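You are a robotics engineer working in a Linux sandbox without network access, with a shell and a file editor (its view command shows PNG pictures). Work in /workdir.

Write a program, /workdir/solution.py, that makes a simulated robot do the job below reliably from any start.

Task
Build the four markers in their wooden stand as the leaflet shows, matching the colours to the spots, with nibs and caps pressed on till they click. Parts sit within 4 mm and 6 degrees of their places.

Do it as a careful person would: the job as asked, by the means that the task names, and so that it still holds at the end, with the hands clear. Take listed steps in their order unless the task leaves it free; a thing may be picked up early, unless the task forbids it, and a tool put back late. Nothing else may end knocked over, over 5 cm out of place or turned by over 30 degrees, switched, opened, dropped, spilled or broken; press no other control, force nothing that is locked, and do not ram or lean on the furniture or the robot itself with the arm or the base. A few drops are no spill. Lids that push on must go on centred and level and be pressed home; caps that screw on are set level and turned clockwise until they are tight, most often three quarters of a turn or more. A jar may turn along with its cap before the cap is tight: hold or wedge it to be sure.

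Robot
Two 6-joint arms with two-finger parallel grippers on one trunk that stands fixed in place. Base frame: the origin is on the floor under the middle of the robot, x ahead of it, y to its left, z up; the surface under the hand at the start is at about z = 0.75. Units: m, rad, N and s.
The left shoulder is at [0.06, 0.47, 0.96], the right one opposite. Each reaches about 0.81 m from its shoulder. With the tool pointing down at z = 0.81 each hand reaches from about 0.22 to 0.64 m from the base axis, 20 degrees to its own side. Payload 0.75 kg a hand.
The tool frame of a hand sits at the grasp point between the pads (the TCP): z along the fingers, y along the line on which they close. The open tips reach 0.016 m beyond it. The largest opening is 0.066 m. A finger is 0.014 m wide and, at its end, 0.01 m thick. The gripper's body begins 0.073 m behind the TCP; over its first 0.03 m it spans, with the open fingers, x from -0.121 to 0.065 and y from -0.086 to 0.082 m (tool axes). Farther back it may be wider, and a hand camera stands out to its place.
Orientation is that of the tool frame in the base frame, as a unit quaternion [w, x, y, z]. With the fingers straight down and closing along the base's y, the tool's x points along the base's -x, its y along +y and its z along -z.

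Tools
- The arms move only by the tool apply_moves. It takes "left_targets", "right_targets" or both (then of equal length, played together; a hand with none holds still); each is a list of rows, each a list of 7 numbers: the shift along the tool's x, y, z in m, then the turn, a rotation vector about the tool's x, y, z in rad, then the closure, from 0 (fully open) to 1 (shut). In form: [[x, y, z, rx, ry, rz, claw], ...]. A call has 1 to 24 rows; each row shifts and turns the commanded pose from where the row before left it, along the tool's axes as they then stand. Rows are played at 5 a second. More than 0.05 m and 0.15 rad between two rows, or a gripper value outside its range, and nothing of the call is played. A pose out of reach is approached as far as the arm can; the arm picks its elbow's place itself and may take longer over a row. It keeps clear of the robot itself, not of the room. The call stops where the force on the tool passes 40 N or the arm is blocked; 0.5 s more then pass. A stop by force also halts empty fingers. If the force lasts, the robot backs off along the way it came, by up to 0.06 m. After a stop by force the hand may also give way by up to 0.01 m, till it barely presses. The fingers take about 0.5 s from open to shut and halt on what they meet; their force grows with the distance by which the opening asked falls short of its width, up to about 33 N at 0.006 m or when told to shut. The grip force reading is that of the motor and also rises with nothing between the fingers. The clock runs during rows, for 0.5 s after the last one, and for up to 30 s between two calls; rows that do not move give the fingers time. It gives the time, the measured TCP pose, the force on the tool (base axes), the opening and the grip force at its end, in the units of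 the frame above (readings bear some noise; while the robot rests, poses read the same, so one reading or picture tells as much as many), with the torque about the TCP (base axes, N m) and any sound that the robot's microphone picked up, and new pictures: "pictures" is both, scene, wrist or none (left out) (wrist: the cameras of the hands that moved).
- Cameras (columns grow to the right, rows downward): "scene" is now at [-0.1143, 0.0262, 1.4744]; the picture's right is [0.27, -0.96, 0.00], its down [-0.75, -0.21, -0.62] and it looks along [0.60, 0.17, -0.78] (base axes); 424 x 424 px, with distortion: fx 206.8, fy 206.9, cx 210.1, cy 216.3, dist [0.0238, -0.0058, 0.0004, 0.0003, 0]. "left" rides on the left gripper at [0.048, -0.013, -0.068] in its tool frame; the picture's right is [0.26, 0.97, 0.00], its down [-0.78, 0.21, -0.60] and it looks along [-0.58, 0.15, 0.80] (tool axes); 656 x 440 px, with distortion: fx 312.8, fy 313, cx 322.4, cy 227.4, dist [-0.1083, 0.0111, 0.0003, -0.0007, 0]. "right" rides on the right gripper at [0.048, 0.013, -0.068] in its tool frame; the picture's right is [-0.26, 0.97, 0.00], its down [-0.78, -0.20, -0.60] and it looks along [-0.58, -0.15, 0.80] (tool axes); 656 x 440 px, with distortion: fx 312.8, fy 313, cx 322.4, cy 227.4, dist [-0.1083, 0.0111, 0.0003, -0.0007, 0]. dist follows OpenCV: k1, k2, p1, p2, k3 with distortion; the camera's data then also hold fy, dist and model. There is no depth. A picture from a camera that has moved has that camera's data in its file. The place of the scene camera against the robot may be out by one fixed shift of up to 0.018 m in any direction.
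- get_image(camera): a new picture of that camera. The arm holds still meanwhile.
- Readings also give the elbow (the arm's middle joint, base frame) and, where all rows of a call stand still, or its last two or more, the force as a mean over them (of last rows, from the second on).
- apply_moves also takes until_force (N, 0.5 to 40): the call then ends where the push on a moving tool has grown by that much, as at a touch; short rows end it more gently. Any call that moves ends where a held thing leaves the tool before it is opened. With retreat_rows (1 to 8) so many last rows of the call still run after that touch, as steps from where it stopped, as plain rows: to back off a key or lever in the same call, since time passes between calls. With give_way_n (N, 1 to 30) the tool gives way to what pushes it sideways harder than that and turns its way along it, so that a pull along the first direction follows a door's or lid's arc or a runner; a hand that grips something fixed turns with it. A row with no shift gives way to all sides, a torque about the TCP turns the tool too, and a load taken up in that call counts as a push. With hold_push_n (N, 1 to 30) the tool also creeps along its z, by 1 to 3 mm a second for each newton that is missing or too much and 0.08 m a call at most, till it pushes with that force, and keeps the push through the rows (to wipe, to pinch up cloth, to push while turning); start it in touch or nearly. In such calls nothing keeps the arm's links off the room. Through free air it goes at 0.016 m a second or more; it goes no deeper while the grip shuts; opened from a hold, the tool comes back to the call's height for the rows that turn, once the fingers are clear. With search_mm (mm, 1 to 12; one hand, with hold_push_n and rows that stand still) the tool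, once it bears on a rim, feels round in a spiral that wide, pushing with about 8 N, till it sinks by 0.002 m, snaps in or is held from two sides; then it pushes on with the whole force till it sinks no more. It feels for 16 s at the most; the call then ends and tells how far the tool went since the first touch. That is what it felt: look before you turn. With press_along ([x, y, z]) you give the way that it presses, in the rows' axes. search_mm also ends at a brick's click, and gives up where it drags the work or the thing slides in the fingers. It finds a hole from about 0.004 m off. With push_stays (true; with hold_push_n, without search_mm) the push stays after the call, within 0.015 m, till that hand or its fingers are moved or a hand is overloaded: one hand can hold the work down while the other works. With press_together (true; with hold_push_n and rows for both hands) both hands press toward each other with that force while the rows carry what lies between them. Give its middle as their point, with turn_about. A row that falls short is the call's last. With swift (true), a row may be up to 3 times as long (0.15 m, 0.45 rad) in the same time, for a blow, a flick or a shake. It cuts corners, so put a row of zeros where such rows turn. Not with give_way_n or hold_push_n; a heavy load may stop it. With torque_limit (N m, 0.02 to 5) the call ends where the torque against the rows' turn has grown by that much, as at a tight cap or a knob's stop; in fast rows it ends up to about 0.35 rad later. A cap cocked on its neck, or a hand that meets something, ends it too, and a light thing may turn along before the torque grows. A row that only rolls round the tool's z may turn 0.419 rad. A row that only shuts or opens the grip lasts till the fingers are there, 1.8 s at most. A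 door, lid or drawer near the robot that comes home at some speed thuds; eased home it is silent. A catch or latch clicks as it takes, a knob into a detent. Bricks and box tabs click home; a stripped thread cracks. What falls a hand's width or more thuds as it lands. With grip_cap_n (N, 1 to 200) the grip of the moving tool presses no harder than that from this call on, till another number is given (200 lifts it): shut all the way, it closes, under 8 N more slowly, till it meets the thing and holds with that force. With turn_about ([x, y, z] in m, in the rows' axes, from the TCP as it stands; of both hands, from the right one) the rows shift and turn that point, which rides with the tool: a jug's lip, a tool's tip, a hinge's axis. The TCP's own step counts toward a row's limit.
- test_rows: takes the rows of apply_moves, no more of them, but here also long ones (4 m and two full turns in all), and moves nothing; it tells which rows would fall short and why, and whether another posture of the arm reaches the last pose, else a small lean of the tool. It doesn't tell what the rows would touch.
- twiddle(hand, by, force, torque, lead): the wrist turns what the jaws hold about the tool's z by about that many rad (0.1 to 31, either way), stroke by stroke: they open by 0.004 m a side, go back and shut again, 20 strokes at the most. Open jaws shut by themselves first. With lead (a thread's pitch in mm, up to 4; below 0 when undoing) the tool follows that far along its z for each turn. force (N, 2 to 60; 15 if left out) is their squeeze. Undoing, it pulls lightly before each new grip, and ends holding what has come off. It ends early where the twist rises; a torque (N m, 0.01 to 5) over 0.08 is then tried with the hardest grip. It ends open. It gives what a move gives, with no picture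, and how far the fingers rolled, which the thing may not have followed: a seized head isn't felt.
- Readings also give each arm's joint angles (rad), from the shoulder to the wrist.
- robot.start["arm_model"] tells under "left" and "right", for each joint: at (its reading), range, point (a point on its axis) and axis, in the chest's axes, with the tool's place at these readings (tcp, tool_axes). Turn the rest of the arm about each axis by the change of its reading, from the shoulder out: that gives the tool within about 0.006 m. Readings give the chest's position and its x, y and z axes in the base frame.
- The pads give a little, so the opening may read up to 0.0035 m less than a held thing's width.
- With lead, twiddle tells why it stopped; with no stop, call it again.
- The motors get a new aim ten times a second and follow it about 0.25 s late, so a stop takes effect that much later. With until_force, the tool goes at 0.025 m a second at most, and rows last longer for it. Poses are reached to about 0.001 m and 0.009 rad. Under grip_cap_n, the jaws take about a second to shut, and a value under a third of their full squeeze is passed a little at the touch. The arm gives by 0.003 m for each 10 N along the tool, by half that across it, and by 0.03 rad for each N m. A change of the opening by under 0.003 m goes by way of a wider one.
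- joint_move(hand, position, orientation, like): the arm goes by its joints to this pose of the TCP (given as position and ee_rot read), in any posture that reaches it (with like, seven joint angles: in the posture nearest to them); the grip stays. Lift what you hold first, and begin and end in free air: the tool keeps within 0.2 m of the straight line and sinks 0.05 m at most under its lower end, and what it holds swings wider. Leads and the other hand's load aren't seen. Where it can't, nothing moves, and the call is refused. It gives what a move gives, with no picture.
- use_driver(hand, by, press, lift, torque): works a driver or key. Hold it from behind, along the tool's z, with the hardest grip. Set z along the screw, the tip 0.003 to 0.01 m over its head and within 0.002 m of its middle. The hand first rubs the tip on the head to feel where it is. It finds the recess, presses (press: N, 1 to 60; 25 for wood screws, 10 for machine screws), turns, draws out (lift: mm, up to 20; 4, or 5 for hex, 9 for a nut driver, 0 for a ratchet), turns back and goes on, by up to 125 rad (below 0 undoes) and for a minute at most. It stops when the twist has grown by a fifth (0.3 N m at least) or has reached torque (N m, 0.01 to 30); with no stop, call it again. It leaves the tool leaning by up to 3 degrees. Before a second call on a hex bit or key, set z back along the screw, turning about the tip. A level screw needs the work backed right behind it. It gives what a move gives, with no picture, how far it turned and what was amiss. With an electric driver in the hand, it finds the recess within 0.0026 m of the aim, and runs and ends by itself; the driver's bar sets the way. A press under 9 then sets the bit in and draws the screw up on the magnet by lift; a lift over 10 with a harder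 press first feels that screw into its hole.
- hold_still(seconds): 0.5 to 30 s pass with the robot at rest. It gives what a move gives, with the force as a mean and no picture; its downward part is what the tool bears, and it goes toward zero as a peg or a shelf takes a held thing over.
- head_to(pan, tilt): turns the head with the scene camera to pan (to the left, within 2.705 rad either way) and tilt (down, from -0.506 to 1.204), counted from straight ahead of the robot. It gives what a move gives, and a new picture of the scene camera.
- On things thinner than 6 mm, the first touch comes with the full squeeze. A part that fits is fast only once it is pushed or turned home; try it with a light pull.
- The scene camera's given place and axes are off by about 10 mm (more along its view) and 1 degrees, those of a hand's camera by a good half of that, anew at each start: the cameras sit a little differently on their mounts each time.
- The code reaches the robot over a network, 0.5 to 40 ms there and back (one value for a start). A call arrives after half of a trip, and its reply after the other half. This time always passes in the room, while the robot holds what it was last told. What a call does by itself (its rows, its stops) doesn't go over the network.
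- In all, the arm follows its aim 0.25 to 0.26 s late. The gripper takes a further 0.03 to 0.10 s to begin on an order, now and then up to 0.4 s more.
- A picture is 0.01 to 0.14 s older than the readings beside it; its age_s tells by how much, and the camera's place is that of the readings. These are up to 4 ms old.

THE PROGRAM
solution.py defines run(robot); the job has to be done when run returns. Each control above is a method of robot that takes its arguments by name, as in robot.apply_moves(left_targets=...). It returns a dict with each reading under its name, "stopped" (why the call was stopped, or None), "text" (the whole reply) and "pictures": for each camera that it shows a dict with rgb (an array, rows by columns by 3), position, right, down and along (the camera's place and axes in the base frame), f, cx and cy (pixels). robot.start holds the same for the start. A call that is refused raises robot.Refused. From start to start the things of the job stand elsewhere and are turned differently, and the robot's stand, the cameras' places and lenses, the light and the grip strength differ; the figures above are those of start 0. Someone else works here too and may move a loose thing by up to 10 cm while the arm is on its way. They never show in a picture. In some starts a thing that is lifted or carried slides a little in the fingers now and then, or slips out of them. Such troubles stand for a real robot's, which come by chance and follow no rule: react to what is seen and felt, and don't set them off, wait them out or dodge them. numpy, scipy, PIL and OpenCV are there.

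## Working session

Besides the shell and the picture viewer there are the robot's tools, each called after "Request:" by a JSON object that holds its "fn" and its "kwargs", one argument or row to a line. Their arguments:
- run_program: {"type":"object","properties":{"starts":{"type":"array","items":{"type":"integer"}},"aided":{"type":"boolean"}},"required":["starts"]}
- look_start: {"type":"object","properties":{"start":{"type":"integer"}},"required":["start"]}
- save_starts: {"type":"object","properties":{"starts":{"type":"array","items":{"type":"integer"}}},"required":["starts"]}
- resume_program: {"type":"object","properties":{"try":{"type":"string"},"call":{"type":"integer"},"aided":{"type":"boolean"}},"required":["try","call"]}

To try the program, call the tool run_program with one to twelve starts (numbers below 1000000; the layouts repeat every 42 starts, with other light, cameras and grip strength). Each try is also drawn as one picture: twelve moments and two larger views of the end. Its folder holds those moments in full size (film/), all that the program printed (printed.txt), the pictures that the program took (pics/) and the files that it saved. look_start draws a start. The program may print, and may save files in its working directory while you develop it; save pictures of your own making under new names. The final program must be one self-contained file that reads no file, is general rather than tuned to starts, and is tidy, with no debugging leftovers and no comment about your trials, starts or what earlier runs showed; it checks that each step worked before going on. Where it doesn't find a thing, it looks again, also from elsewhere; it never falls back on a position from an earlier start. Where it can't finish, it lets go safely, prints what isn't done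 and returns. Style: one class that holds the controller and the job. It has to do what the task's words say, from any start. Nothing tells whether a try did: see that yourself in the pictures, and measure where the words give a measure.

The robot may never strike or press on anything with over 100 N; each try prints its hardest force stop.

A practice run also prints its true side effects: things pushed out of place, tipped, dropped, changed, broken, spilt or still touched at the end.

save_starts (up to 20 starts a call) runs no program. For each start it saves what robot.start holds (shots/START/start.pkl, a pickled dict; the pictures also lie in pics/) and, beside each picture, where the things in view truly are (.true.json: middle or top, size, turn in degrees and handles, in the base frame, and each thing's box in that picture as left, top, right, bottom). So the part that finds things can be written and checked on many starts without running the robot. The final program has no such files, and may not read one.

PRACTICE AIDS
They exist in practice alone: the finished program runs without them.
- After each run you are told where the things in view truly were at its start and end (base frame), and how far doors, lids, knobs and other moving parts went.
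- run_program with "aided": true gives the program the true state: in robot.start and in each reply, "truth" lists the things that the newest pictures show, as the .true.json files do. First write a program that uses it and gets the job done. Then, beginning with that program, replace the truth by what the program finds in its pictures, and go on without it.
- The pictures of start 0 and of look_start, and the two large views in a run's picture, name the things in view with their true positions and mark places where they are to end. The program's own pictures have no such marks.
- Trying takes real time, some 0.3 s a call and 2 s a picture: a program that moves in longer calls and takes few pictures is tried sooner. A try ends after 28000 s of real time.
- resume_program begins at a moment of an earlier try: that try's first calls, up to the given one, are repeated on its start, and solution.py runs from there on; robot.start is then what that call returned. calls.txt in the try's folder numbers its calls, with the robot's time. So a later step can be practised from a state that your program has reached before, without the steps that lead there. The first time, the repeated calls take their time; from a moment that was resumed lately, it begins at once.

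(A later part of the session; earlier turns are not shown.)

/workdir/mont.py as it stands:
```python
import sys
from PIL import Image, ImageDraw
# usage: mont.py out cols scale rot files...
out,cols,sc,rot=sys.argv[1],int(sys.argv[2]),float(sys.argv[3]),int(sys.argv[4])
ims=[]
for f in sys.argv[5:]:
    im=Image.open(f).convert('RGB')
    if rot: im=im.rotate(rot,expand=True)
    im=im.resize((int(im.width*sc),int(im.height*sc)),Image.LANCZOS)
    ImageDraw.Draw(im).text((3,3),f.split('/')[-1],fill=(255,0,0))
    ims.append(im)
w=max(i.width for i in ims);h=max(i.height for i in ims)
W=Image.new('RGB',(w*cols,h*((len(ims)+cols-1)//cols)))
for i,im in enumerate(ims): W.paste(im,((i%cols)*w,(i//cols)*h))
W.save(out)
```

View /tmp/m3.png

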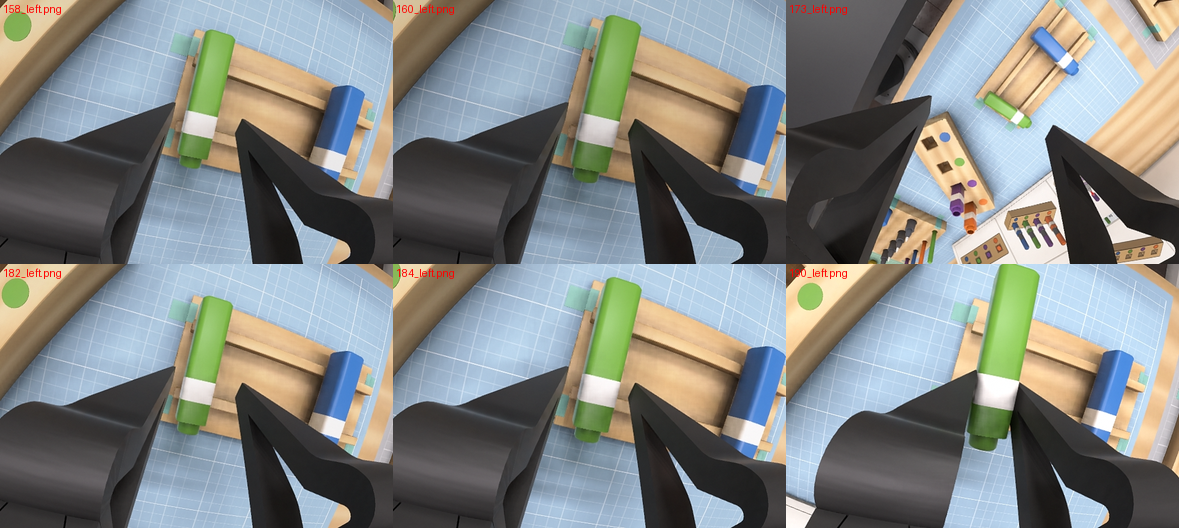

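Request:
{"fn": "run_program", "kwargs": {
  "starts": [111081,112637,114192,115748,117303,118859,120381,121926,123495,125048,126589,128146]
}}

```text
start 111081: the program ran to its end; ended at 1157 s after 709 calls; force stops 0; side effects: none; picture: runs/065_start111081/film.png
truly, at the start (base frame, m): marker stand middle [0.287, 0.097, 0.768], turned -110.0 degrees; orange marker barrel middle [0.357, 0.332, 0.775], turned -84.0 degrees; orange ink cartridge middle [0.42, -0.105, 0.802], turned -90.0 degrees; purple marker barrel middle [0.362, 0.425, 0.775], turned -90.0 degrees; purple ink cartridge middle [0.42, -0.205, 0.802], turned -90.0 degrees; green marker barrel middle [0.355, 0.283, 0.775], turned -92.0 degrees; green ink cartridge middle [0.42, -0.055, 0.802], turned -90.0 degrees; blue marker barrel middle [0.362, 0.375, 0.775], turned -90.0 degrees; blue ink cartridge middle [0.42, -0.155, 0.802], turned -90.0 degrees; marker nib middle [0.36, -0.055, 0.797], turned -90.0 degrees; orange round cap middle [0.3, -0.205, 0.789], turned -90.0 degrees; marker nib middle [0.36, -0.105, 0.797], turned -90.0 degrees; purple round cap middle [0.3, -0.155, 0.789], turned -90.0 degrees; marker nib middle [0.36, -0.155, 0.797], turned -90.0 degrees; green round cap middle [0.3, -0.105, 0.789], turned -90.0 degrees; marker nib middle [0.36, -0.205, 0.797], turned -90.0 degrees
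truly, at the end (base frame, m): marker stand middle [0.288, 0.092, 0.768], turned -110.0 degrees; orange marker barrel middle [0.323, 0.166, 0.802], turned 160.0 degrees; purple marker barrel middle [0.304, 0.115, 0.802], turned 160.0 degrees; green marker barrel middle [0.286, 0.064, 0.802], turned 160.0 degrees; blue marker barrel middle [0.267, 0.013, 0.802], turned 160.0 degrees; marker nib middle [0.304, 0.115, 0.865], turned -81.0 degrees; orange round cap middle [0.323, 0.166, 0.883], turned -95.0 degrees; marker nib middle [0.323, 0.166, 0.865], turned 158.0 degrees; purple round cap middle [0.304, 0.115, 0.883], turned 145.0 degrees; marker nib middle [0.286, 0.064, 0.865], turned -176.0 degrees; green round cap middle [0.286, 0.064, 0.883], turned 70.0 degrees; marker nib middle [0.267, 0.013, 0.865], turned 144.0 degrees; blue round cap middle [0.267, 0.013, 0.883], turned -93.0 degrees; wooden pumpkin middle [0.31, 0.58, 0.775], turned -90.0 degrees; plywood bat middle [0.358, 0.572, 0.772], turned -90.0 degrees; tall tree middle [0.442, 0.566, 0.809], turned -90.0 degrees

start 112637: the program ran to its end; ended at 1157 s after 709 calls; force stops 0; side effects: none; picture: runs/065_start112637/film.png
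truly, at the start (base frame, m): marker stand middle [0.349, 0.21, 0.768], turned 109.0 degrees; orange marker barrel middle [0.362, 0.425, 0.775], turned -90.0 degrees; orange ink cartridge middle [0.42, -0.005, 0.802], turned -90.0 degrees; purple marker barrel middle [0.362, 0.525, 0.775], turned -90.0 degrees; purple ink cartridge middle [0.42, -0.105, 0.802], turned -90.0 degrees; green marker barrel middle [0.363, 0.378, 0.775], turned -98.0 degrees; green ink cartridge middle [0.42, 0.045, 0.802], turned -90.0 degrees; blue marker barrel middle [0.361, 0.489, 0.775], turned -89.0 degrees; blue ink cartridge middle [0.42, -0.055, 0.802], turned -90.0 degrees; marker nib middle [0.36, 0.045, 0.797], turned -90.0 degrees; orange round cap middle [0.3, -0.105, 0.789], turned -90.0 degrees; marker nib middle [0.36, -0.005, 0.797], turned -90.0 degrees; purple round cap middle [0.3, -0.055, 0.789], turned -90.0 degrees; marker nib middle [0.36, -0.055, 0.797], turned -90.0 degrees; green round cap middle [0.3, -0.005, 0.789], turned -90.0 degrees; marker nib middle [0.36, -0.105, 0.797], turned -90.0 degrees
truly, at the end (base frame, m): marker stand middle [0.349, 0.209, 0.768], turned 109.0 degrees; orange marker barrel middle [0.369, 0.13, 0.802], turned -71.0 degrees; purple marker barrel middle [0.352, 0.181, 0.802], turned 109.0 degrees; green marker barrel middle [0.334, 0.233, 0.802], turned -161.0 degrees; blue marker barrel middle [0.316, 0.283, 0.802], turned -162.0 degrees; marker nib middle [0.316, 0.283, 0.865], turned 93.0 degrees; orange round cap middle [0.369, 0.13, 0.883], turned -58.0 degrees; marker nib middle [0.334, 0.233, 0.865], turned 65.0 degrees; purple round cap middle [0.352, 0.181, 0.883], turned 139.0 degrees; marker nib middle [0.352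, 0.181, 0.865], turned 93.0 degrees; green round cap middle [0.334, 0.233, 0.883], turned 80.0 degrees; marker nib middle [0.369, 0.13, 0.865], turned -147.0 degrees; blue round cap middle [0.316, 0.283, 0.883], turned -86.0 degrees; hand wheel middle [0.29, -0.676, 0.78], turned -131.0 degrees; crimper frame middle [0.333, -0.485, 0.803], turned -90.0 degrees; wooden pumpkin middle [0.31, 0.68, 0.775], turned -90.0 degrees

start 114192: the program ran to its end; ended at 1005 s after 659 calls; force stops 0; side effects: none; picture: runs/065_start114192/film.png
truly, at the start (base frame, m): marker stand middle [0.357, 0.133, 0.768], turned -22.0 degrees; orange marker barrel middle [0.362, 0.375, 0.775], turned -90.0 degrees; orange ink cartridge middle [0.42, -0.055, 0.802], turned -90.0 degrees; purple marker barrel middle [0.366, 0.483, 0.775], turned -92.0 degrees; purple ink cartridge middle [0.42, -0.155, 0.802], turned -90.0 degrees; green marker barrel middle [0.355, 0.332, 0.775], turned -94.0 degrees; green ink cartridge middle [0.42, -0.005, 0.802], turned -90.0 degrees; blue marker barrel middle [0.357, 0.429, 0.775], turned -91.0 degrees; blue ink cartridge middle [0.42, -0.105, 0.802], turned -90.0 degrees; marker nib middle [0.36, -0.005, 0.797], turned -90.0 degrees; orange round cap middle [0.3, -0.155, 0.789], turned -90.0 degrees; marker nib middle [0.36, -0.055, 0.797], turned -90.0 degrees; purple round cap middle [0.3, -0.105, 0.789], turned -90.0 degrees; marker nib middle [0.36, -0.105, 0.797], turned -90.0 degrees; green round cap middle [0.3, -0.055, 0.789], turned -90.0 degrees; marker nib middle [0.36, -0.155, 0.797], turned -90.0 degrees
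truly, at the end (base frame, m): marker stand middle [0.356, 0.13, 0.768], turned -22.0 degrees; orange marker barrel middle [0.284, 0.168, 0.802], turned 157.0 degrees; purple marker barrel middle [0.334, 0.147, 0.802], turned -113.0 degrees; green marker barrel middle [0.384, 0.127, 0.802], turned -112.0 degrees; blue marker barrel middle [0.434, 0.106, 0.802], turned -112.0 degrees; marker nib middle [0.284, 0.168, 0.865], turned 113.0 degrees; orange round cap middle [0.284, 0.168, 0.883], turned -23.0 degrees; marker nib middle [0.434, 0.106, 0.865], turned -39.0 degrees; purple round cap middle [0.334, 0.147, 0.883], turned 143.0 degrees; marker nib middle [0.334, 0.147, 0.865], turned 82.0 degrees; green round cap middle [0.384, 0.127, 0.883], turned -69.0 degrees; marker nib middle [0.384, 0.127, 0.865], turned 36.0 degrees; blue round cap middle [0.434, 0.106, 0.883], turned -52.0 degrees; wooden pumpkin middle [0.31, 0.63, 0.775], turned -90.0 degrees; plywood bat middle [0.358, 0.622, 0.772], turned -90.0 degrees; plywood ghost middle [0.4, 0.62, 0.788], turned -90.0 degrees

start 115748: the program ran to its end; ended at 17 s after 15 calls; force stops 0; side effects: none; picture: runs/065_start115748/film.png
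truly, at the start (base frame, m): marker stand middle [0.57, -0.004, 0.768], turned 138.0 degrees; orange marker barrel middle [0.511, 0.211, 0.775], turned -89.0 degrees; orange ink cartridge middle [0.57, -0.205, 0.802], turned -90.0 degrees; purple marker barrel middle [0.512, 0.325, 0.775], turned -90.0 degrees; purple ink cartridge middle [0.57, -0.305, 0.802], turned -90.0 degrees; green marker barrel middle [0.512, 0.175, 0.775], turned -90.0 degrees; green ink cartridge middle [0.57, -0.155, 0.802], turned -90.0 degrees; blue marker barrel middle [0.51, 0.282, 0.775], turned -92.0 degrees; blue ink cartridge middle [0.57, -0.255, 0.802], turned -90.0 degrees; marker nib middle [0.51, -0.155, 0.797], turned -90.0 degrees; orange round cap middle [0.45, -0.305, 0.789], turned -90.0 degrees; marker nib middle [0.51, -0.205, 0.797], turned -90.0 degrees; purple round cap middle [0.45, -0.255, 0.789], turned -90.0 degrees; marker nib middle [0.51, -0.255, 0.797], turned -90.0 degrees; green round cap middle [0.45, -0.205, 0.789], turned -90.0 degrees; marker nib middle [0.51, -0.305, 0.797], turned -90.0 degrees
truly, at the end (base frame, m): marker stand middle [0.57, -0.004, 0.768], turned 138.0 degrees; orange marker barrel middle [0.511, 0.211, 0.775], turned -89.0 degrees; orange ink cartridge middle [0.57, -0.205, 0.802], turned -90.0 degrees; purple marker barrel middle [0.512, 0.325, 0.775], turned -90.0 degrees; purple ink cartridge middle [0.57, -0.305, 0.802], turned -90.0 degrees; green marker barrel middle [0.512, 0.175, 0.775], turned -90.0 degrees; green ink cartridge middle [0.57, -0.155, 0.802], turned -90.0 degrees; blue marker barrel middle [0.51, 0.282, 0.775], turned -92.0 degrees; blue ink cartridge middle [0.57, -0.255, 0.802], turned -90.0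 degrees; marker nib middle [0.51, -0.155, 0.797], turned -90.0 degrees; orange round cap middle [0.45, -0.305, 0.789], turned -90.0 degrees; marker nib middle [0.51, -0.205, 0.797], turned -90.0 degrees; purple round cap middle [0.45, -0.255, 0.789], turned -90.0 degrees; marker nib middle [0.51, -0.255, 0.797], turned -90.0 degrees; green round cap middle [0.45, -0.205, 0.789], turned -90.0 degrees; marker nib middle [0.51, -0.305, 0.797], turned -90.0 degrees
Setback: the kit's mat was not found
Setback: the kit's mat was not found
Setback: the kit's mat was not found
Setback: the kit's mat was not found
Not finished, as the kit could not be made out. Not in place: all.

start 117303: the program ran to its end; ended at 1369 s after 880 calls; force stops 0; side effects: none; picture: runs/065_start117303/film.png
truly, at the start (base frame, m): marker stand middle [0.576, 0.118, 0.768], turned -66.0 degrees; orange marker barrel middle [0.515, 0.324, 0.775], turned -92.0 degrees; orange ink cartridge middle [0.57, -0.105, 0.802], turned -90.0 degrees; purple marker barrel middle [0.508, 0.423, 0.775], turned -91.0 degrees; purple ink cartridge middle [0.57, -0.205, 0.802], turned -90.0 degrees; green marker barrel middle [0.506, 0.267, 0.775], turned -92.0 degrees; green ink cartridge middle [0.57, -0.055, 0.802], turned -90.0 degrees; blue marker barrel middle [0.507, 0.378, 0.775], turned -89.0 degrees; blue ink cartridge middle [0.57, -0.155, 0.802], turned -90.0 degrees; marker nib middle [0.51, -0.055, 0.797], turned -90.0 degrees; orange round cap middle [0.45, -0.205, 0.789], turned -90.0 degrees; marker nib middle [0.51, -0.105, 0.797], turned -90.0 degrees; purple round cap middle [0.45, -0.155, 0.789], turned -90.0 degrees; marker nib middle [0.51,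 -0.155, 0.797], turned -90.0 degrees; green round cap middle [0.45, -0.105, 0.789], turned -90.0 degrees; marker nib middle [0.51, -0.205, 0.797], turned -90.0 degrees
truly, at the end (base frame, m): marker stand middle [0.577, 0.118, 0.768], turned -67.0 degrees; orange marker barrel middle [0.552, 0.195, 0.802], turned -157.0 degrees; purple marker barrel middle [0.574, 0.145, 0.802], turned -67.0 degrees; green marker barrel middle [0.595, 0.096, 0.802], turned -156.0 degrees; blue marker barrel middle [0.617, 0.046, 0.802], turned -157.0 degrees; marker nib middle [0.552, 0.195, 0.865], turned -97.0 degrees; orange round cap middle [0.552, 0.195, 0.883], turned -157.0 degrees; purple round cap middle [0.574, 0.145, 0.883], turned -22.0 degrees; marker nib middle [0.574, 0.145, 0.865], turned 34.0 degrees; green round cap middle [0.595, 0.096, 0.883], turned -66.0 degrees; blue round cap middle [0.617, 0.046, 0.883], turned -51.0 degrees; wooden pumpkin middle [0.46, 0.58, 0.775], turned -90.0 degrees; wooden pumpkin middle [0.46, 0.64, 0.775], turned -90.0 degrees; crimper frame middle [0.483, -0.585, 0.803], turned -90.0 degrees; plywood bat middle [0.508, 0.572, 0.772], turned -90.0 degrees; bearing cap middle [0.455, -0.45, 0.759], turned -90.0 degrees
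Setback: the nib or its seat has shifted
Setback: the nib is not where it was

start 118859: the program ran to its end; ended at 1059 s after 678 calls; force stops 0; side effects: none; picture: runs/065_start118859/film.png
truly, at the start (base frame, m): marker stand middle [0.388, 0.213, 0.768], turned 69.0 degrees; orange marker barrel middle [0.362, 0.423, 0.775], turned -79.0 degrees; orange ink cartridge middle [0.42, -0.005, 0.802], turned -90.0 degrees; purple marker barrel middle [0.362, 0.515, 0.775], turned -92.0 degrees; purple ink cartridge middle [0.42, -0.105, 0.802], turned -90.0 degrees; green marker barrel middle [0.362, 0.375, 0.775], turned -90.0 degrees; green ink cartridge middle [0.42, 0.045, 0.802], turned -90.0 degrees; blue marker barrel middle [0.362, 0.475, 0.775], turned -90.0 degrees; blue ink cartridge middle [0.42, -0.055, 0.802], turned -90.0 degrees; marker nib middle [0.36, 0.045, 0.797], turned -90.0 degrees; orange round cap middle [0.3, -0.105, 0.789], turned -90.0 degrees; marker nib middle [0.36, -0.005, 0.797], turned -90.0 degrees; purple round cap middle [0.3, -0.055, 0.789], turned -90.0 degrees; marker nib middle [0.36, -0.055, 0.797], turned -90.0 degrees; green round cap middle [0.3, -0.005, 0.789], turned -90.0 degrees; marker nib middle [0.36, -0.105, 0.797], turned -90.0 degrees
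truly, at the end (base frame, m): marker stand middle [0.387, 0.211, 0.768], turned 69.0 degrees; orange marker barrel middle [0.351, 0.138, 0.802], turned -112.0 degrees; purple marker barrel middle [0.37, 0.188, 0.802], turned -111.0 degrees; green marker barrel middle [0.391, 0.239, 0.802], turned -111.0 degrees; blue marker barrel middle [0.41, 0.289, 0.802], turned -111.0 degrees; marker nib middle [0.41, 0.289, 0.865], turned -112.0 degrees; orange round cap middle [0.351, 0.138, 0.883], turned 8.0 degrees; marker nib middle [0.391, 0.239, 0.865], turned 68.0 degrees; purple round cap middle [0.37, 0.188, 0.883], turned 98.0 degrees; marker nib middle [0.37, 0.188, 0.865], turned 98.0 degrees; green round cap middle [0.391, 0.239, 0.883], turned -38.0 degrees; marker nib middle [0.351, 0.138, 0.865], turned 53.0 degrees; blue round cap middle [0.41, 0.289, 0.883], turned 68.0 degrees; hand wheel middle [0.29, -0.676, 0.78], turned -131.0 degrees; crimper frame middle [0.333, -0.485, 0.803], turned -90.0 degrees; rubber roller middle [0.365, -0.691, 0.773], turned 180.0 degrees

start 120381: the program ran to its end; ended at 1001 s after 646 calls; force stops 0; side effects: none; picture: runs/065_start120381/film.png
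truly, at the start (base frame, m): marker stand middle [0.394, 0.144, 0.768], turned 28.0 degrees; orange marker barrel middle [0.362, 0.375, 0.775], turned -90.0 degrees; orange ink cartridge middle [0.42, -0.055, 0.802], turned -90.0 degrees; purple marker barrel middle [0.362, 0.475, 0.775], turned -90.0 degrees; purple ink cartridge middle [0.42, -0.155, 0.802], turned -90.0 degrees; green marker barrel middle [0.356, 0.329, 0.775], turned -93.0 degrees; green ink cartridge middle [0.42, -0.005, 0.802], turned -90.0 degrees; blue marker barrel middle [0.357, 0.416, 0.775], turned -94.0 degrees; blue ink cartridge middle [0.42, -0.105, 0.802], turned -90.0 degrees; marker nib middle [0.36, -0.005, 0.797], turned -90.0 degrees; orange round cap middle [0.3, -0.155, 0.789], turned -90.0 degrees; marker nib middle [0.36, -0.055, 0.797], turned -90.0 degrees; purple round cap middle [0.3, -0.105, 0.789], turned -90.0 degrees; marker nib middle [0.36, -0.105, 0.797], turned -90.0 degrees; green round cap middle [0.3, -0.055, 0.789], turned -90.0 degrees; marker nib middle [0.36, -0.155, 0.797], turned -90.0 degrees
truly, at the end (base frame, m): marker stand middle [0.394, 0.143, 0.768], turned 28.0 degrees; orange marker barrel middle [0.319, 0.112, 0.802], turned -152.0 degrees; purple marker barrel middle [0.367, 0.137, 0.802], turned -152.0 degrees; green marker barrel middle [0.414, 0.163, 0.802], turned -152.0 degrees; blue marker barrel middle [0.462, 0.188, 0.802], turned -152.0 degrees; marker nib middle [0.319, 0.112, 0.865], turned -106.0 degrees; orange round cap middle [0.319, 0.112, 0.883], turned 59.0 degrees; marker nib middle [0.367, 0.137, 0.865], turned -77.0 degrees; purple round cap middle [0.367, 0.137, 0.883], turned -32.0 degrees; marker nib middle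 [0.462, 0.188, 0.865], turned -32.0 degrees; green round cap middle [0.414, 0.163, 0.883], turned -78.0 degrees; marker nib middle [0.414, 0.163, 0.865], turned -63.0 degrees; blue round cap middle [0.462, 0.188, 0.883], turned -61.0 degrees; wooden pumpkin middle [0.31, 0.63, 0.775], turned -90.0 degrees; plywood bat middle [0.358, 0.622, 0.772], turned -90.0 degrees; plywood ghost middle [0.4, 0.62, 0.788], turned -90.0 degrees

start 121926: the program ran to its end; ended at 998 s after 661 calls; force stops 0; side effects: none; picture: runs/065_start121926/film.png
truly, at the start (base frame, m): marker stand middle [0.46, 0.142, 0.768], turned 144.0 degrees; orange marker barrel middle [0.462, 0.368, 0.775], turned -89.0 degrees; orange ink cartridge middle [0.52, -0.055, 0.802], turned -90.0 degrees; purple marker barrel middle [0.462, 0.472, 0.775], turned -87.0 degrees; purple ink cartridge middle [0.52, -0.155, 0.802], turned -90.0 degrees; green marker barrel middle [0.46, 0.325, 0.775], turned -86.0 degrees; green ink cartridge middle [0.52, -0.005, 0.802], turned -90.0 degrees; blue marker barrel middle [0.465, 0.409, 0.775], turned -87.0 degrees; blue ink cartridge middle [0.52, -0.105, 0.802], turned -90.0 degrees; marker nib middle [0.46, -0.005, 0.797], turned -90.0 degrees; orange round cap middle [0.4, -0.155, 0.789], turned -90.0 degrees; marker nib middle [0.46, -0.055, 0.797], turned -90.0 degrees; purple round cap middle [0.4, -0.105, 0.789], turned -90.0 degrees; marker nib middle [0.46, -0.105, 0.797], turned -90.0 degrees; green round cap middle [0.4, -0.055, 0.789], turned -90.0 degrees; marker nib middle [0.46, -0.155, 0.797], turned -90.0 degrees
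truly, at the end (base frame, m): marker stand middle [0.461, 0.142, 0.768], turned 144.0 degrees; orange marker barrel middle [0.523, 0.089, 0.802], turned -126.0 degrees; purple marker barrel middle [0.479, 0.12, 0.802], turned -126.0 degrees; green marker barrel middle [0.435, 0.152, 0.802], turned -126.0 degrees; blue marker barrel middle [0.391, 0.183, 0.802], turned -125.0 degrees; marker nib middle [0.523, 0.089, 0.865], turned -81.0 degrees; orange round cap middle [0.523, 0.089, 0.883], turned -95.0 degrees; marker nib middle [0.479, 0.12, 0.865], turned -67.0 degrees; purple round cap middle [0.479, 0.12, 0.883], turned -142.0 degrees; green round cap middle [0.435, 0.152, 0.883], turned -80.0 degrees; blue round cap middle [0.391, 0.183, 0.883], turned -81.0 degrees; wooden pumpkin middle [0.41, 0.63, 0.775], turned -90.0 degrees; crimper frame middle [0.433, -0.535, 0.803], turned -90.0 degrees; wooden pumpkin middle [0.41, 0.69, 0.775], turned -90.0 degrees; hand wheel middle [0.39, -0.726, 0.78], turned -131.0 degrees; plywood ghost middle [0.5, 0.62, 0.788], turned -90.0 degrees

start 123495: the program ran to its end; ended at 1116 s after 689 calls; force stops 0; side effects: none; picture: runs/065_start123495/film.png
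truly, at the start (base frame, m): marker stand middle [0.288, 0.229, 0.768], turned -104.0 degrees; orange marker barrel middle [0.362, 0.425, 0.775], turned -90.0 degrees; orange ink cartridge middle [0.42, -0.005, 0.802], turned -90.0 degrees; purple marker barrel middle [0.364, 0.516, 0.775], turned -84.0 degrees; purple ink cartridge middle [0.42, -0.105, 0.802], turned -90.0 degrees; green marker barrel middle [0.357, 0.383, 0.775], turned -94.0 degrees; green ink cartridge middle [0.42, 0.045, 0.802], turned -90.0 degrees; blue marker barrel middle [0.362, 0.475, 0.775], turned -90.0 degrees; blue ink cartridge middle [0.42, -0.055, 0.802], turned -90.0 degrees; marker nib middle [0.36, 0.045, 0.797], turned -90.0 degrees; orange round cap middle [0.3, -0.105, 0.789], turned -90.0 degrees; marker nib middle [0.36, -0.005, 0.797], turned -90.0 degrees; purple round cap middle [0.3, -0.055, 0.789], turned -90.0 degrees; marker nib middle [0.36, -0.055, 0.797], turned -90.0 degrees; green round cap middle [0.3, -0.005, 0.789], turned -90.0 degrees; marker nib middle [0.36, -0.105, 0.797], turned -90.0 degrees
truly, at the end (base frame, m): marker stand middle [0.289, 0.229, 0.768], turned -104.0 degrees; orange marker barrel middle [0.316, 0.306, 0.802], turned 166.0 degrees; purple marker barrel middle [0.303, 0.254, 0.802], turned 165.0 degrees; green marker barrel middle [0.29, 0.201, 0.802], turned 166.0 degrees; blue marker barrel middle [0.277, 0.148, 0.802], turned 166.0 degrees; marker nib middle [0.277, 0.148, 0.865], turned -105.0 degrees; orange round cap middle [0.316, 0.306, 0.883], turned -60.0 degrees; marker nib middle [0.316, 0.306, 0.865], turned 75.0 degrees; purple round cap middle [0.303, 0.254, 0.883], turned 90.0 degrees; marker nib middle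 [0.303, 0.254, 0.865], turned 148.0 degrees; green round cap middle [0.29, 0.201, 0.883], turned 77.0 degrees; marker nib middle [0.29, 0.201, 0.865], turned 164.0 degrees; blue round cap middle [0.277, 0.148, 0.883], turned -104.0 degrees; hand wheel middle [0.29, -0.676, 0.78], turned -131.0 degrees; crimper frame middle [0.333, -0.485, 0.803], turned -90.0 degrees; rubber roller middle [0.365, -0.691, 0.773], turned 180.0 degrees

start 125048: the program ran to its end; ended at 1017 s after 673 calls; force stops 0; side effects: none; picture: runs/065_start125048/film.png
truly, at the start (base frame, m): marker stand middle [0.519, 0.164, 0.768], turned -110.0 degrees; orange marker barrel middle [0.458, 0.363, 0.775], turned -91.0 degrees; orange ink cartridge middle [0.52, -0.055, 0.802], turned -90.0 degrees; purple marker barrel middle [0.462, 0.475, 0.775], turned -90.0 degrees; purple ink cartridge middle [0.52, -0.155, 0.802], turned -90.0 degrees; green marker barrel middle [0.462, 0.325, 0.775], turned -90.0 degrees; green ink cartridge middle [0.52, -0.005, 0.802], turned -90.0 degrees; blue marker barrel middle [0.464, 0.428, 0.775], turned -90.0 degrees; blue ink cartridge middle [0.52, -0.105, 0.802], turned -90.0 degrees; marker nib middle [0.46, -0.005, 0.797], turned -90.0 degrees; orange round cap middle [0.4, -0.155, 0.789], turned -90.0 degrees; marker nib middle [0.46, -0.055, 0.797], turned -90.0 degrees; purple round cap middle [0.4, -0.105, 0.789], turned -90.0 degrees; marker nib middle [0.46, -0.105, 0.797], turned -90.0 degrees; green round cap middle [0.4, -0.055, 0.789], turned -90.0 degrees; marker nib middle [0.46, -0.155, 0.797], turned -90.0 degrees
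truly, at the end (base frame, m): marker stand middle [0.521, 0.162, 0.768], turned -110.0 degrees; orange marker barrel middle [0.556, 0.235, 0.802], turned -110.0 degrees; purple marker barrel middle [0.538, 0.185, 0.802], turned -110.0 degrees; green marker barrel middle [0.52, 0.134, 0.802], turned -110.0 degrees; blue marker barrel middle [0.501, 0.083, 0.802], turned -110.0 degrees; marker nib middle [0.556, 0.235, 0.865], turned -80.0 degrees; orange round cap middle [0.556, 0.235, 0.883], turned -110.0 degrees; marker nib middle [0.52, 0.134, 0.865], turned -50.0 degrees; purple round cap middle [0.538, 0.185, 0.883], turned -65.0 degrees; marker nib middle [0.538, 0.185, 0.865], turned -65.0 degrees; green round cap middle [0.52, 0.134, 0.883], turned -65.0 degrees; marker nib middle [0.501, 0.083, 0.865], turned -155.0 degrees; blue round cap middle [0.501, 0.083, 0.883], turned -66.0 degrees; wooden pumpkin middle [0.41, 0.63, 0.775], turned -90.0 degrees; crimper frame middle [0.433, -0.535, 0.803], turned -90.0 degrees; plywood bat middle [0.458, 0.622, 0.772], turned -90.0 degrees

start 126589: the program ran to its end; ended at 1149 s after 718 calls; force stops 0; side effects: none; picture: runs/065_start126589/film.png
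truly, at the start (base frame, m): marker stand middle [0.362, 0.207, 0.768], turned 16.0 degrees; orange marker barrel middle [0.312, 0.425, 0.775], turned -90.0 degrees; orange ink cartridge middle [0.37, -0.005, 0.802], turned -90.0 degrees; purple marker barrel middle [0.312, 0.516, 0.775], turned -86.0 degrees; purple ink cartridge middle [0.37, -0.105, 0.802], turned -90.0 degrees; green marker barrel middle [0.312, 0.375, 0.775], turned -90.0 degrees; green ink cartridge middle [0.37, 0.045, 0.802], turned -90.0 degrees; blue marker barrel middle [0.312, 0.475, 0.775], turned -90.0 degrees; blue ink cartridge middle [0.37, -0.055, 0.802], turned -90.0 degrees; marker nib middle [0.31, 0.045, 0.797], turned -90.0 degrees; orange round cap middle [0.25, -0.105, 0.789], turned -90.0 degrees; marker nib middle [0.31, -0.005, 0.797], turned -90.0 degrees; purple round cap middle [0.25, -0.055, 0.789], turned -90.0 degrees; marker nib middle [0.31, -0.055, 0.797], turned -90.0 degrees; green round cap middle [0.25, -0.005, 0.789], turned -90.0 degrees; marker nib middle [0.31, -0.105, 0.797], turned -90.0 degrees
truly, at the end (base frame, m): marker stand middle [0.361, 0.209, 0.768], turned 17.0 degrees; orange marker barrel middle [0.282, 0.192, 0.802], turned -163.0 degrees; purple marker barrel middle [0.333, 0.208, 0.802], turned -163.0 degrees; green marker barrel middle [0.385, 0.224, 0.802], turned -163.0 degrees; blue marker barrel middle [0.437, 0.24, 0.802], turned -163.0 degrees; marker nib middle [0.437, 0.24, 0.865], turned -73.0 degrees; orange round cap middle [0.282, 0.192, 0.883], turned -74.0 degrees; marker nib middle [0.282, 0.192, 0.865], turned 137.0 degrees; purple round cap middle [0.333, 0.208, 0.883], turned 91.0 degrees; marker nib middle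 [0.385, 0.224, 0.865], turned -44.0 degrees; green round cap middle [0.385, 0.224, 0.883], turned 89.0 degrees; blue round cap middle [0.437, 0.24, 0.883], turned -73.0 degrees; tall tree middle [0.392, 0.666, 0.809], turned -90.0 degrees; plywood ghost middle [0.35, 0.67, 0.788], turned -90.0 degrees; crimper frame middle [0.283, -0.485, 0.803], turned -90.0 degrees; plywood moon middle [0.434, 0.71, 0.815], turned -90.0 degrees
Setback: the hand met something on its way to the purple cartridge
Setback: the orange cap did not go in

start 128146: the program ran to its end; ended at 1080 s after 664 calls; force stops 0; side effects: none; picture: runs/065_start128146/film.png
truly, at the start (base frame, m): marker stand middle [0.363, 0.125, 0.768], turned 93.0 degrees; orange marker barrel middle [0.359, 0.33, 0.775], turned -95.0 degrees; orange ink cartridge middle [0.42, -0.105, 0.802], turned -90.0 degrees; purple marker barrel middle [0.361, 0.416, 0.775], turned -90.0 degrees; purple ink cartridge middle [0.42, -0.205, 0.802], turned -90.0 degrees; green marker barrel middle [0.362, 0.275, 0.775], turned -90.0 degrees; green ink cartridge middle [0.42, -0.055, 0.802], turned -90.0 degrees; blue marker barrel middle [0.362, 0.375, 0.775], turned -90.0 degrees; blue ink cartridge middle [0.42, -0.155, 0.802], turned -90.0 degrees; marker nib middle [0.36, -0.055, 0.797], turned -90.0 degrees; orange round cap middle [0.3, -0.205, 0.789], turned -90.0 degrees; marker nib middle [0.36, -0.105, 0.797], turned -90.0 degrees; purple round cap middle [0.3, -0.155, 0.789], turned -90.0 degrees; marker nib middle [0.36, -0.155, 0.797], turned -90.0 degrees; green round cap middle [0.3, -0.105, 0.789], turned -90.0 degrees; marker nib middle [0.36, -0.205, 0.797],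 turned -90.0 degrees
truly, at the end (base frame, m): marker stand middle [0.364, 0.124, 0.768], turned 92.0 degrees; orange marker barrel middle [0.36, 0.044, 0.802], turned -178.0 degrees; purple marker barrel middle [0.358, 0.097, 0.802], turned -178.0 degrees; green marker barrel middle [0.356, 0.151, 0.802], turned -178.0 degrees; blue marker barrel middle [0.354, 0.205, 0.802], turned -88.0 degrees; marker nib middle [0.356, 0.151, 0.865], turned -134.0 degrees; orange round cap middle [0.36, 0.044, 0.883], turned 121.0 degrees; purple round cap middle [0.358, 0.097, 0.883], turned 61.0 degrees; marker nib middle [0.358, 0.097, 0.865], turned 150.0 degrees; green round cap middle [0.356, 0.151, 0.883], turned -73.0 degrees; marker nib middle [0.36, 0.044, 0.865], turned 79.0 degrees; blue round cap middle [0.354, 0.205, 0.883], turned -60.0 degrees; wooden pumpkin middle [0.31, 0.58, 0.775], turned -90.0 degrees; plywood bat middle [0.358, 0.572, 0.772], turned -90.0 degrees; plywood ghost middle [0.4, 0.57, 0.788], turned -90.0 degrees; wooden pumpkin middle [0.31, 0.64, 0.775], turned -90.0 degrees
```

```bash
cd /workdir; ls runs/065_start115748 runs/065_start115748/pics; cat runs/065_start115748/printed.txt; grep -n "def find_mat" -A75 src/c_see.py
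```

```text
runs/065_start115748:
calls.txt
film
film.png
pics
printed.txt
solution.py

runs/065_start115748/pics:
000_left.json
000_left.png
000_right.json
000_right.png
000_scene.json
000_scene.png
010_scene.json
010_scene.png
013_scene.json
013_scene.png
016_scene.json
016_scene.png
Setback: the kit's mat was not found
Setback: the kit's mat was not found
Setback: the kit's mat was not found
Setback: the kit's mat was not found
Not finished, as the kit could not be made out. Not in place: all.
169:    def find_mat(self, picture):
170-        """The corners of the kit's pale blue mat, roughly: the bluest stretch of table in the head's picture."""
171-        view = make_view(picture)
172-        bright = view.image.max(2) > 0.7 * np.percentile(view.image.max(2), 85)
173-        red, green, blue = cv2.split(view.image / np.median(view.image[bright], 0))
174-        bluish = bright & (red < green) & (green < 1.02 * blue)
175-        blueness = cv2.erode(bluish * (1 - red / (blue + 1e-3)), np.ones((2, 2)))
176-        eye = pose(picture["position"], np.c_[picture["right"], picture["down"], picture["along"]])
177-        x, y = np.meshgrid(np.arange(200, 800, 5) * MM, np.arange(-800, 1000, 5) * MM)
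178-        pixels = project(view, apply(inv(eye), np.dstack([x, y, np.full(x.shape, TABLE)])))
179-        blueness = sample(blueness, pixels) * in_picture(view, pixels)
180-        level = np.percentile(blueness, 96)
181-        if level < 0.04:
182-            raise Setback("the kit's mat was not found")
183-        mat = blueness > 0.65 * level
184-        middle = max(y[:, 0], key=lambda middle: np.sum(abs(y[mat] - middle) < MAT_LENGTH / 2))
185-        mat &= abs(y - middle) < MAT_LENGTH / 2 + 0.03
186-        return np.percentile(np.c_[x[mat], y[mat]], [2, 98], axis=0)
187-
188-    def within_kit(self, point):
189-        """Other kits lie to both sides, and the leaflet shows pictures of this one."""
190-        near_mat = np.all((point[:2] > self.mat[0] - 0.12) & (point[:2] < self.mat[1] + 0.06))
191-        return near_mat and (self.leaflet is None or apply(inv(self.leaflet.T), point)[0] < 0)
192-
193-    def find_leaflet(self, views):
194-        """The leaflet leans behind the kit: a white board whose foot borders on mat or wood."""
195-        marks, best = probes("leaflet"), np.array([self.rack.T[0, 3] + 0.15, self.stand.T[1, 3], 0])
196-        for view in views:
197-            view.paper = (1 - 2 * ramp(view.hsv[1], 0.08, 0.16)) * (view.hsv[2] > 0.35)
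198-        for step, counts in (([12 * MM, 30 * MM, 3 * DEG], (9, 7, 4)), ([3 * MM, 8 * MM, 0.8 * DEG], (4, 4, 4))):
199-            places = best + np.array(list(product(*(range(-n, n + 1) for n in counts)))) * step
200-            poses = np.array([upright([x, y, TABLE], yaw) for x, y, yaw in places]) @ motion([0, 0, 0, 0, 0.53, 0])
201-            points, score = apply(poses, marks[:, :3]), 0
202-            for view in views:
203-                pixels = project(view, apply(inv(view.eye), points))
204-                score += (sample(view.paper, pixels) * in_picture(view, pixels)) @ marks[:, 4]
205-            best = places[np.argmax(score)]
206-        self.leaflet = self.add_frame("leaflet", None, poses[np.argmax(score)], np.zeros(6), SHAPES["leaflet"])
207-        self.refresh()
208-
209-    def read_colours(self, view, places, needed=4):
210-        """Which of the four colours each of four groups of points shows, or None if too few are clear."""
211-        fits = np.nan_to_num([self.colour_at(view, places, colour) for colour in range(4)])
212-        order = max(permutations(range(4)), key=lambda order: fits[order, range(4)].sum())
213-        return order if np.sum(fits[order, range(4)].max(1) > 0.4) >= needed else None
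214-
```

```bash
cd /workdir; python mont.py /tmp/a.png 2 1.5 0 runs/065_start115748/pics/000_scene.png runs/065_start115748/pics/010_scene.png runs/065_start115748/pics/013_scene.png runs/065_start115748/pics/016_scene.png; cat runs/065_start115748/calls.txt | head -30; sed -n 1,168p src/c_see.py
```

```text
1 1.2 s joint_move
2 2.0 s joint_move
3 3.1 s joint_move
4 3.9 s joint_move
5 5.4 s joint_move
6 6.9 s joint_move
7 8.4 s joint_move
8 9.9 s joint_move
9 11.1 s head_to
10 12.2 s joint_move
11 12.9 s joint_move
12 14.2 s head_to
13 15.2 s joint_move
14 15.9 s joint_move
15 17.3 s head_to
    def picture(self, arm):
        view = make_view(self.robot.get_image(camera=arm.side)["pictures"][arm.side])
        view.hsv = balanced_hsv(view.image, arm.gains)
        view.camera, view.maps = arm.camera, colour_maps(*view.hsv)
        return view

    def unsettle(self, thing, shift, angle):
        """Allows for a slide and a turn on the table, or between the pads, by mm and degrees."""
        if thing.parent in self.arms:
            self.loosen(thing, np.array([shift * MM, 0, shift * MM, 0, angle * DEG, 0]), thing.parent.T)
        else:
            self.loosen(thing, spread(shift, 0, 0, angle), pose(thing.T[:3, 3]))

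    def rematch(self, view, thing, least):
        """Like match, for a thing that may have slid a little or swung round between the pads."""
        covariance, guess = self.covariance.copy(), None
        if thing.parent in self.arms:
            self.unsettle(thing, 6, 25)
            guess = max((thing.parent.T @ motion([0, 0, 0, 0, angle * DEG, 0]) @ thing.base
                         for angle in range(-45, 46, 15)), key=lambda T: self.match(view, thing, np.inf, T) or 0)
        else:
            self.unsettle(thing, 8, 8)
        if (self.match(view, thing, least, guess) or 0) >= least:
            return True
        self.covariance = covariance
        return False

    def follow(self, view, thing):
        """Corrects a thing by a picture. True if it is seen, False if it is not there, else None."""
        if norm(thing.T[:3, 3] - view.camera.T[:3, 3]) > 0.48 or self.doubt(thing, view.camera) > 7 * MM:
            return None
        enough = SURE_FIT if thing.parent in self.arms else GOOD_FIT
        share = self.match(view, thing, enough)
        if share is None or share >= enough:
            return share and True
        loose = thing is not self.rack and thing.parent in (None, *self.arms)
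        if loose and self.rematch(view, thing, max(GOOD_FIT + 0.05, share + 0.15)):
            return True
        if share >= GOOD_FIT:
            return bool(self.match(view, thing))
        return False if share < 0.3 else None

    def look(self, arm):
        """Takes a picture and corrects all that it shows. Each thing's seen tells the outcome."""
        view = self.picture(arm)
        for block in (self.rack, self.stand):
            block.seen = None if block.lost else self.follow(view, block)
            if block.lost or block.seen is False or self.doubt(block, arm.camera) > 7 * MM:
                block.seen = self.find(view, block) or block.seen
        for part in self.parts:
            part.seen = None if part.lost else self.follow(view, part)
            if part.seen is False and part.parent is None and self.calibrated:
                part.seen = self.find(view, part)
        view.eye = arm.camera.T
        return view

    def colour_at(self, view, points, colours, screens=()):
        """How well the places show the colours; not a number where fingers or screens hide them."""
        local = apply(inv(view.camera.T), points)
        pixels = project(view, local)
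        shown = in_picture(view, pixels) & (local[..., 2] > 0)
        shown[shown] = ~hidden(view.camera.T[:3, 3], points[shown], [*view.camera.parent.fingers, *screens])
        columns, rows = np.moveaxis(np.where(shown[..., None], pixels + 0.5, 0).astype(int), -1, 0)
        return np.where(shown, view.maps[colours, rows, columns], np.nan)

    def block_guesses(self, view, marks):
        """Poses of a block that put two of its marks on two coloured patches."""
        patches = [on_level(view, view.camera.T, patch, TABLE + marks[0, 2])
                   for colour in range(4) for patch in blobs(view, colour)]
        centres = [patch.mean(0) for patch in patches if np.ptp(patch, axis=0).max() < 0.06]
        for (a, b), (m, n) in product(permutations(centres, 2), zip(marks, marks[1:])):
            if abs(norm(b - a) / norm(n - m) - 1) < 0.13:
                T = upright(yaw=np.arctan2(*(b - a)[1::-1]) - np.arctan2(*(n - m)[1::-1]))
                yield pose((a + b) / 2 - apply(T, (m + n) / 2), T[:3, :3])

    def resting_point(self, view, patch, height):
        """The middle of a patch, if it lies at a height over the table or over a block on it."""
        for block in (self.stand, self.rack, self.tray):
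            if block and not block.lost:
                point = on_level(view, view.camera.T, patch, TABLE + 2 * block.shape.middle[2] + height).mean(0)
                if hidden(point + UP, point[None] - UP, [block])[0]:
                    return point
        return on_level(view, view.camera.T, patch, TABLE + height + (0 if self.tray else TRAY_FLOOR)).mean(0)

    def part_guesses(self, view, part):
        """Poses of a part, lying or standing, on each patch of its colour that no other part explains."""
        others = [other for other in self.parts if other.colour == part.colour and not (other.lost or other is part)]
        for patch in blobs(view, part.colour):
            patch = patch[~hidden(view.camera.T[:3, 3], on_level(view, view.camera.T, patch, TABLE), others)]
            if len(patch) < LEAST_PATCH:
                continue
            centre = self.resting_point(view, patch, RADIUS[part.kind])
            for yaw, share in product(np.arange(36) * 10 * DEG, (0.5, 0.2, 0.8)):
                yield laid(part.kind, centre, yaw) @ pose((LENGTH[part.kind] / 2 - share * COLOUR_BAND[part.kind]) * UP)
            facing = np.arctan2(*(centre - view.camera.T[:3, 3])[1::-1]) + 90 * DEG
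            for height in np.linspace(0.3, 1, 8) * LENGTH[part.kind] if self.calibrated else ():
                foot = self.resting_point(view, patch, height) - height * UP
                yield from (upright(foot, facing + yaw * DEG) for yaw in (-30, 0, 30))

    def marks_of(self, thing):
        """The probes of a thing in its own colours; for the stand also those of what it bears."""
        marks = probes(thing.kind)
        marks[marks[:, 3] == OWN, 3] = thing.colour
        if thing is self.stand and self.hole_colours:
            marks[:4, 3] = self.hole_colours
            for part in self.parts:
                if part.hole is not None and part.kind in ("barrel", "cap"):
                    point = apply(inv(thing.T) @ part.T, (36 if part.kind == "barrel" else 25) * MM * UP)
                    marks = np.vstack([marks, [*point, part.colour, 4]])
        return marks

    def stand_guesses(self, view):
        """Poses from pairs of spots, and those around the last pose at which the colours show best."""
        yield from self.block_guesses(view, SPOTS)
        if self.hole_colours:
            marks = self.marks_of(self.stand)
            marks = marks[marks[:, 3] < VIVID]
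            shifts = np.array([pose([x, y, 0]) for x, y in product(np.arange(-120, 121, 6) * MM, repeat=2)])
            poses = np.vstack([shifts @ self.stand.T @ upright(yaw=yaw * DEG) for yaw in range(-44, 45, 4)])
            fits = self.colour_at(view, apply(poses, marks[:, :3]), marks[:, 3].astype(int))
            yield from poses[np.argsort(-np.nansum(fits, 1))[:200]]

    def find(self, view, thing):
        """Searches a whole picture for a thing. It stays as it was if it is not found."""
        if thing.kind == "stand":
            guesses = self.stand_guesses(view)
        elif thing.kind == "rack":
            guesses = self.block_guesses(view, np.array([[RACK_ROWS["cap"][0], y, 45 * MM] for y in RACK_COLUMNS]))
        else:
            guesses = self.part_guesses(view, thing)
        guesses = np.array([T for T in guesses if self.within_kit(T[:3, 3])]).reshape(-1, 4, 4)
        sights = view.camera.T[:3, 3] - guesses[:, :3, 3]
        least_slope = 0.9 if thing.lost or thing in self.parts else 0.5
        guesses = guesses[sights[:, 2] > least_slope * norm(sights[:, :2], axis=1)]
        if thing in self.parts and self.calibrated:
            guesses = guesses[~self.buried(thing, guesses)]
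        marks = self.marks_of(thing)
        points = apply(guesses, marks[:, :3])
        screens = [part for part in self.parts if not (part.lost or rides_on(part, thing))]
        fits = self.colour_at(view, points, marks[:, 3].astype(int), screens)
        scores = np.nansum((2 * fits - 1) * marks[:, 4], 1) / abs(marks[:, 4]).sum()
        shown = np.isfinite(fits[:, marks[:, 4] > 0]).mean(1)
        if thing in self.parts:
            least_shown, least_score = 0.9, 0.5
        else:
            least_shown, least_score = (0.45, 0.3) if self.calibrated else (0.75, 0.5)
        likely = []
        for k in np.argsort(-scores):
            if scores[k] > least_score and shown[k] > least_shown and len(likely) < 8:
                likely += [k] * all(norm(points[k] - points[j], axis=1).max() > 12 * MM for j in likely)
        kept = thing.parent, thing.base, thing.lost, self.covariance.copy()

        def attempt(k, anew, keep):
            if anew:
                lying = spread(80, 12, 15, 20) if self.calibrated else spread(80, 1, 0.7, 20)
                deviations = lying if guesses[k][2, 2] < 0.5 else spread(80, 0.05, 0.2, 20)
                self.put(thing, None, guesses[k], deviations)
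            least = 0.83 - 0.3 * scores[k]
            return (self.match(view, thing, least if keep else np.inf, guesses[k]) or 0) - least

        ways = [] if thing.lost or thing in self.parts else [False]
        for anew in ways + [True] * (not ways or thing is self.stand):
            if likely and attempt(max(likely, key=lambda k: attempt(k, anew, False)), anew, True) >= 0:
                return True
        thing.parent, thing.base, thing.lost, self.covariance = kept
        self.refresh()
        return False
```

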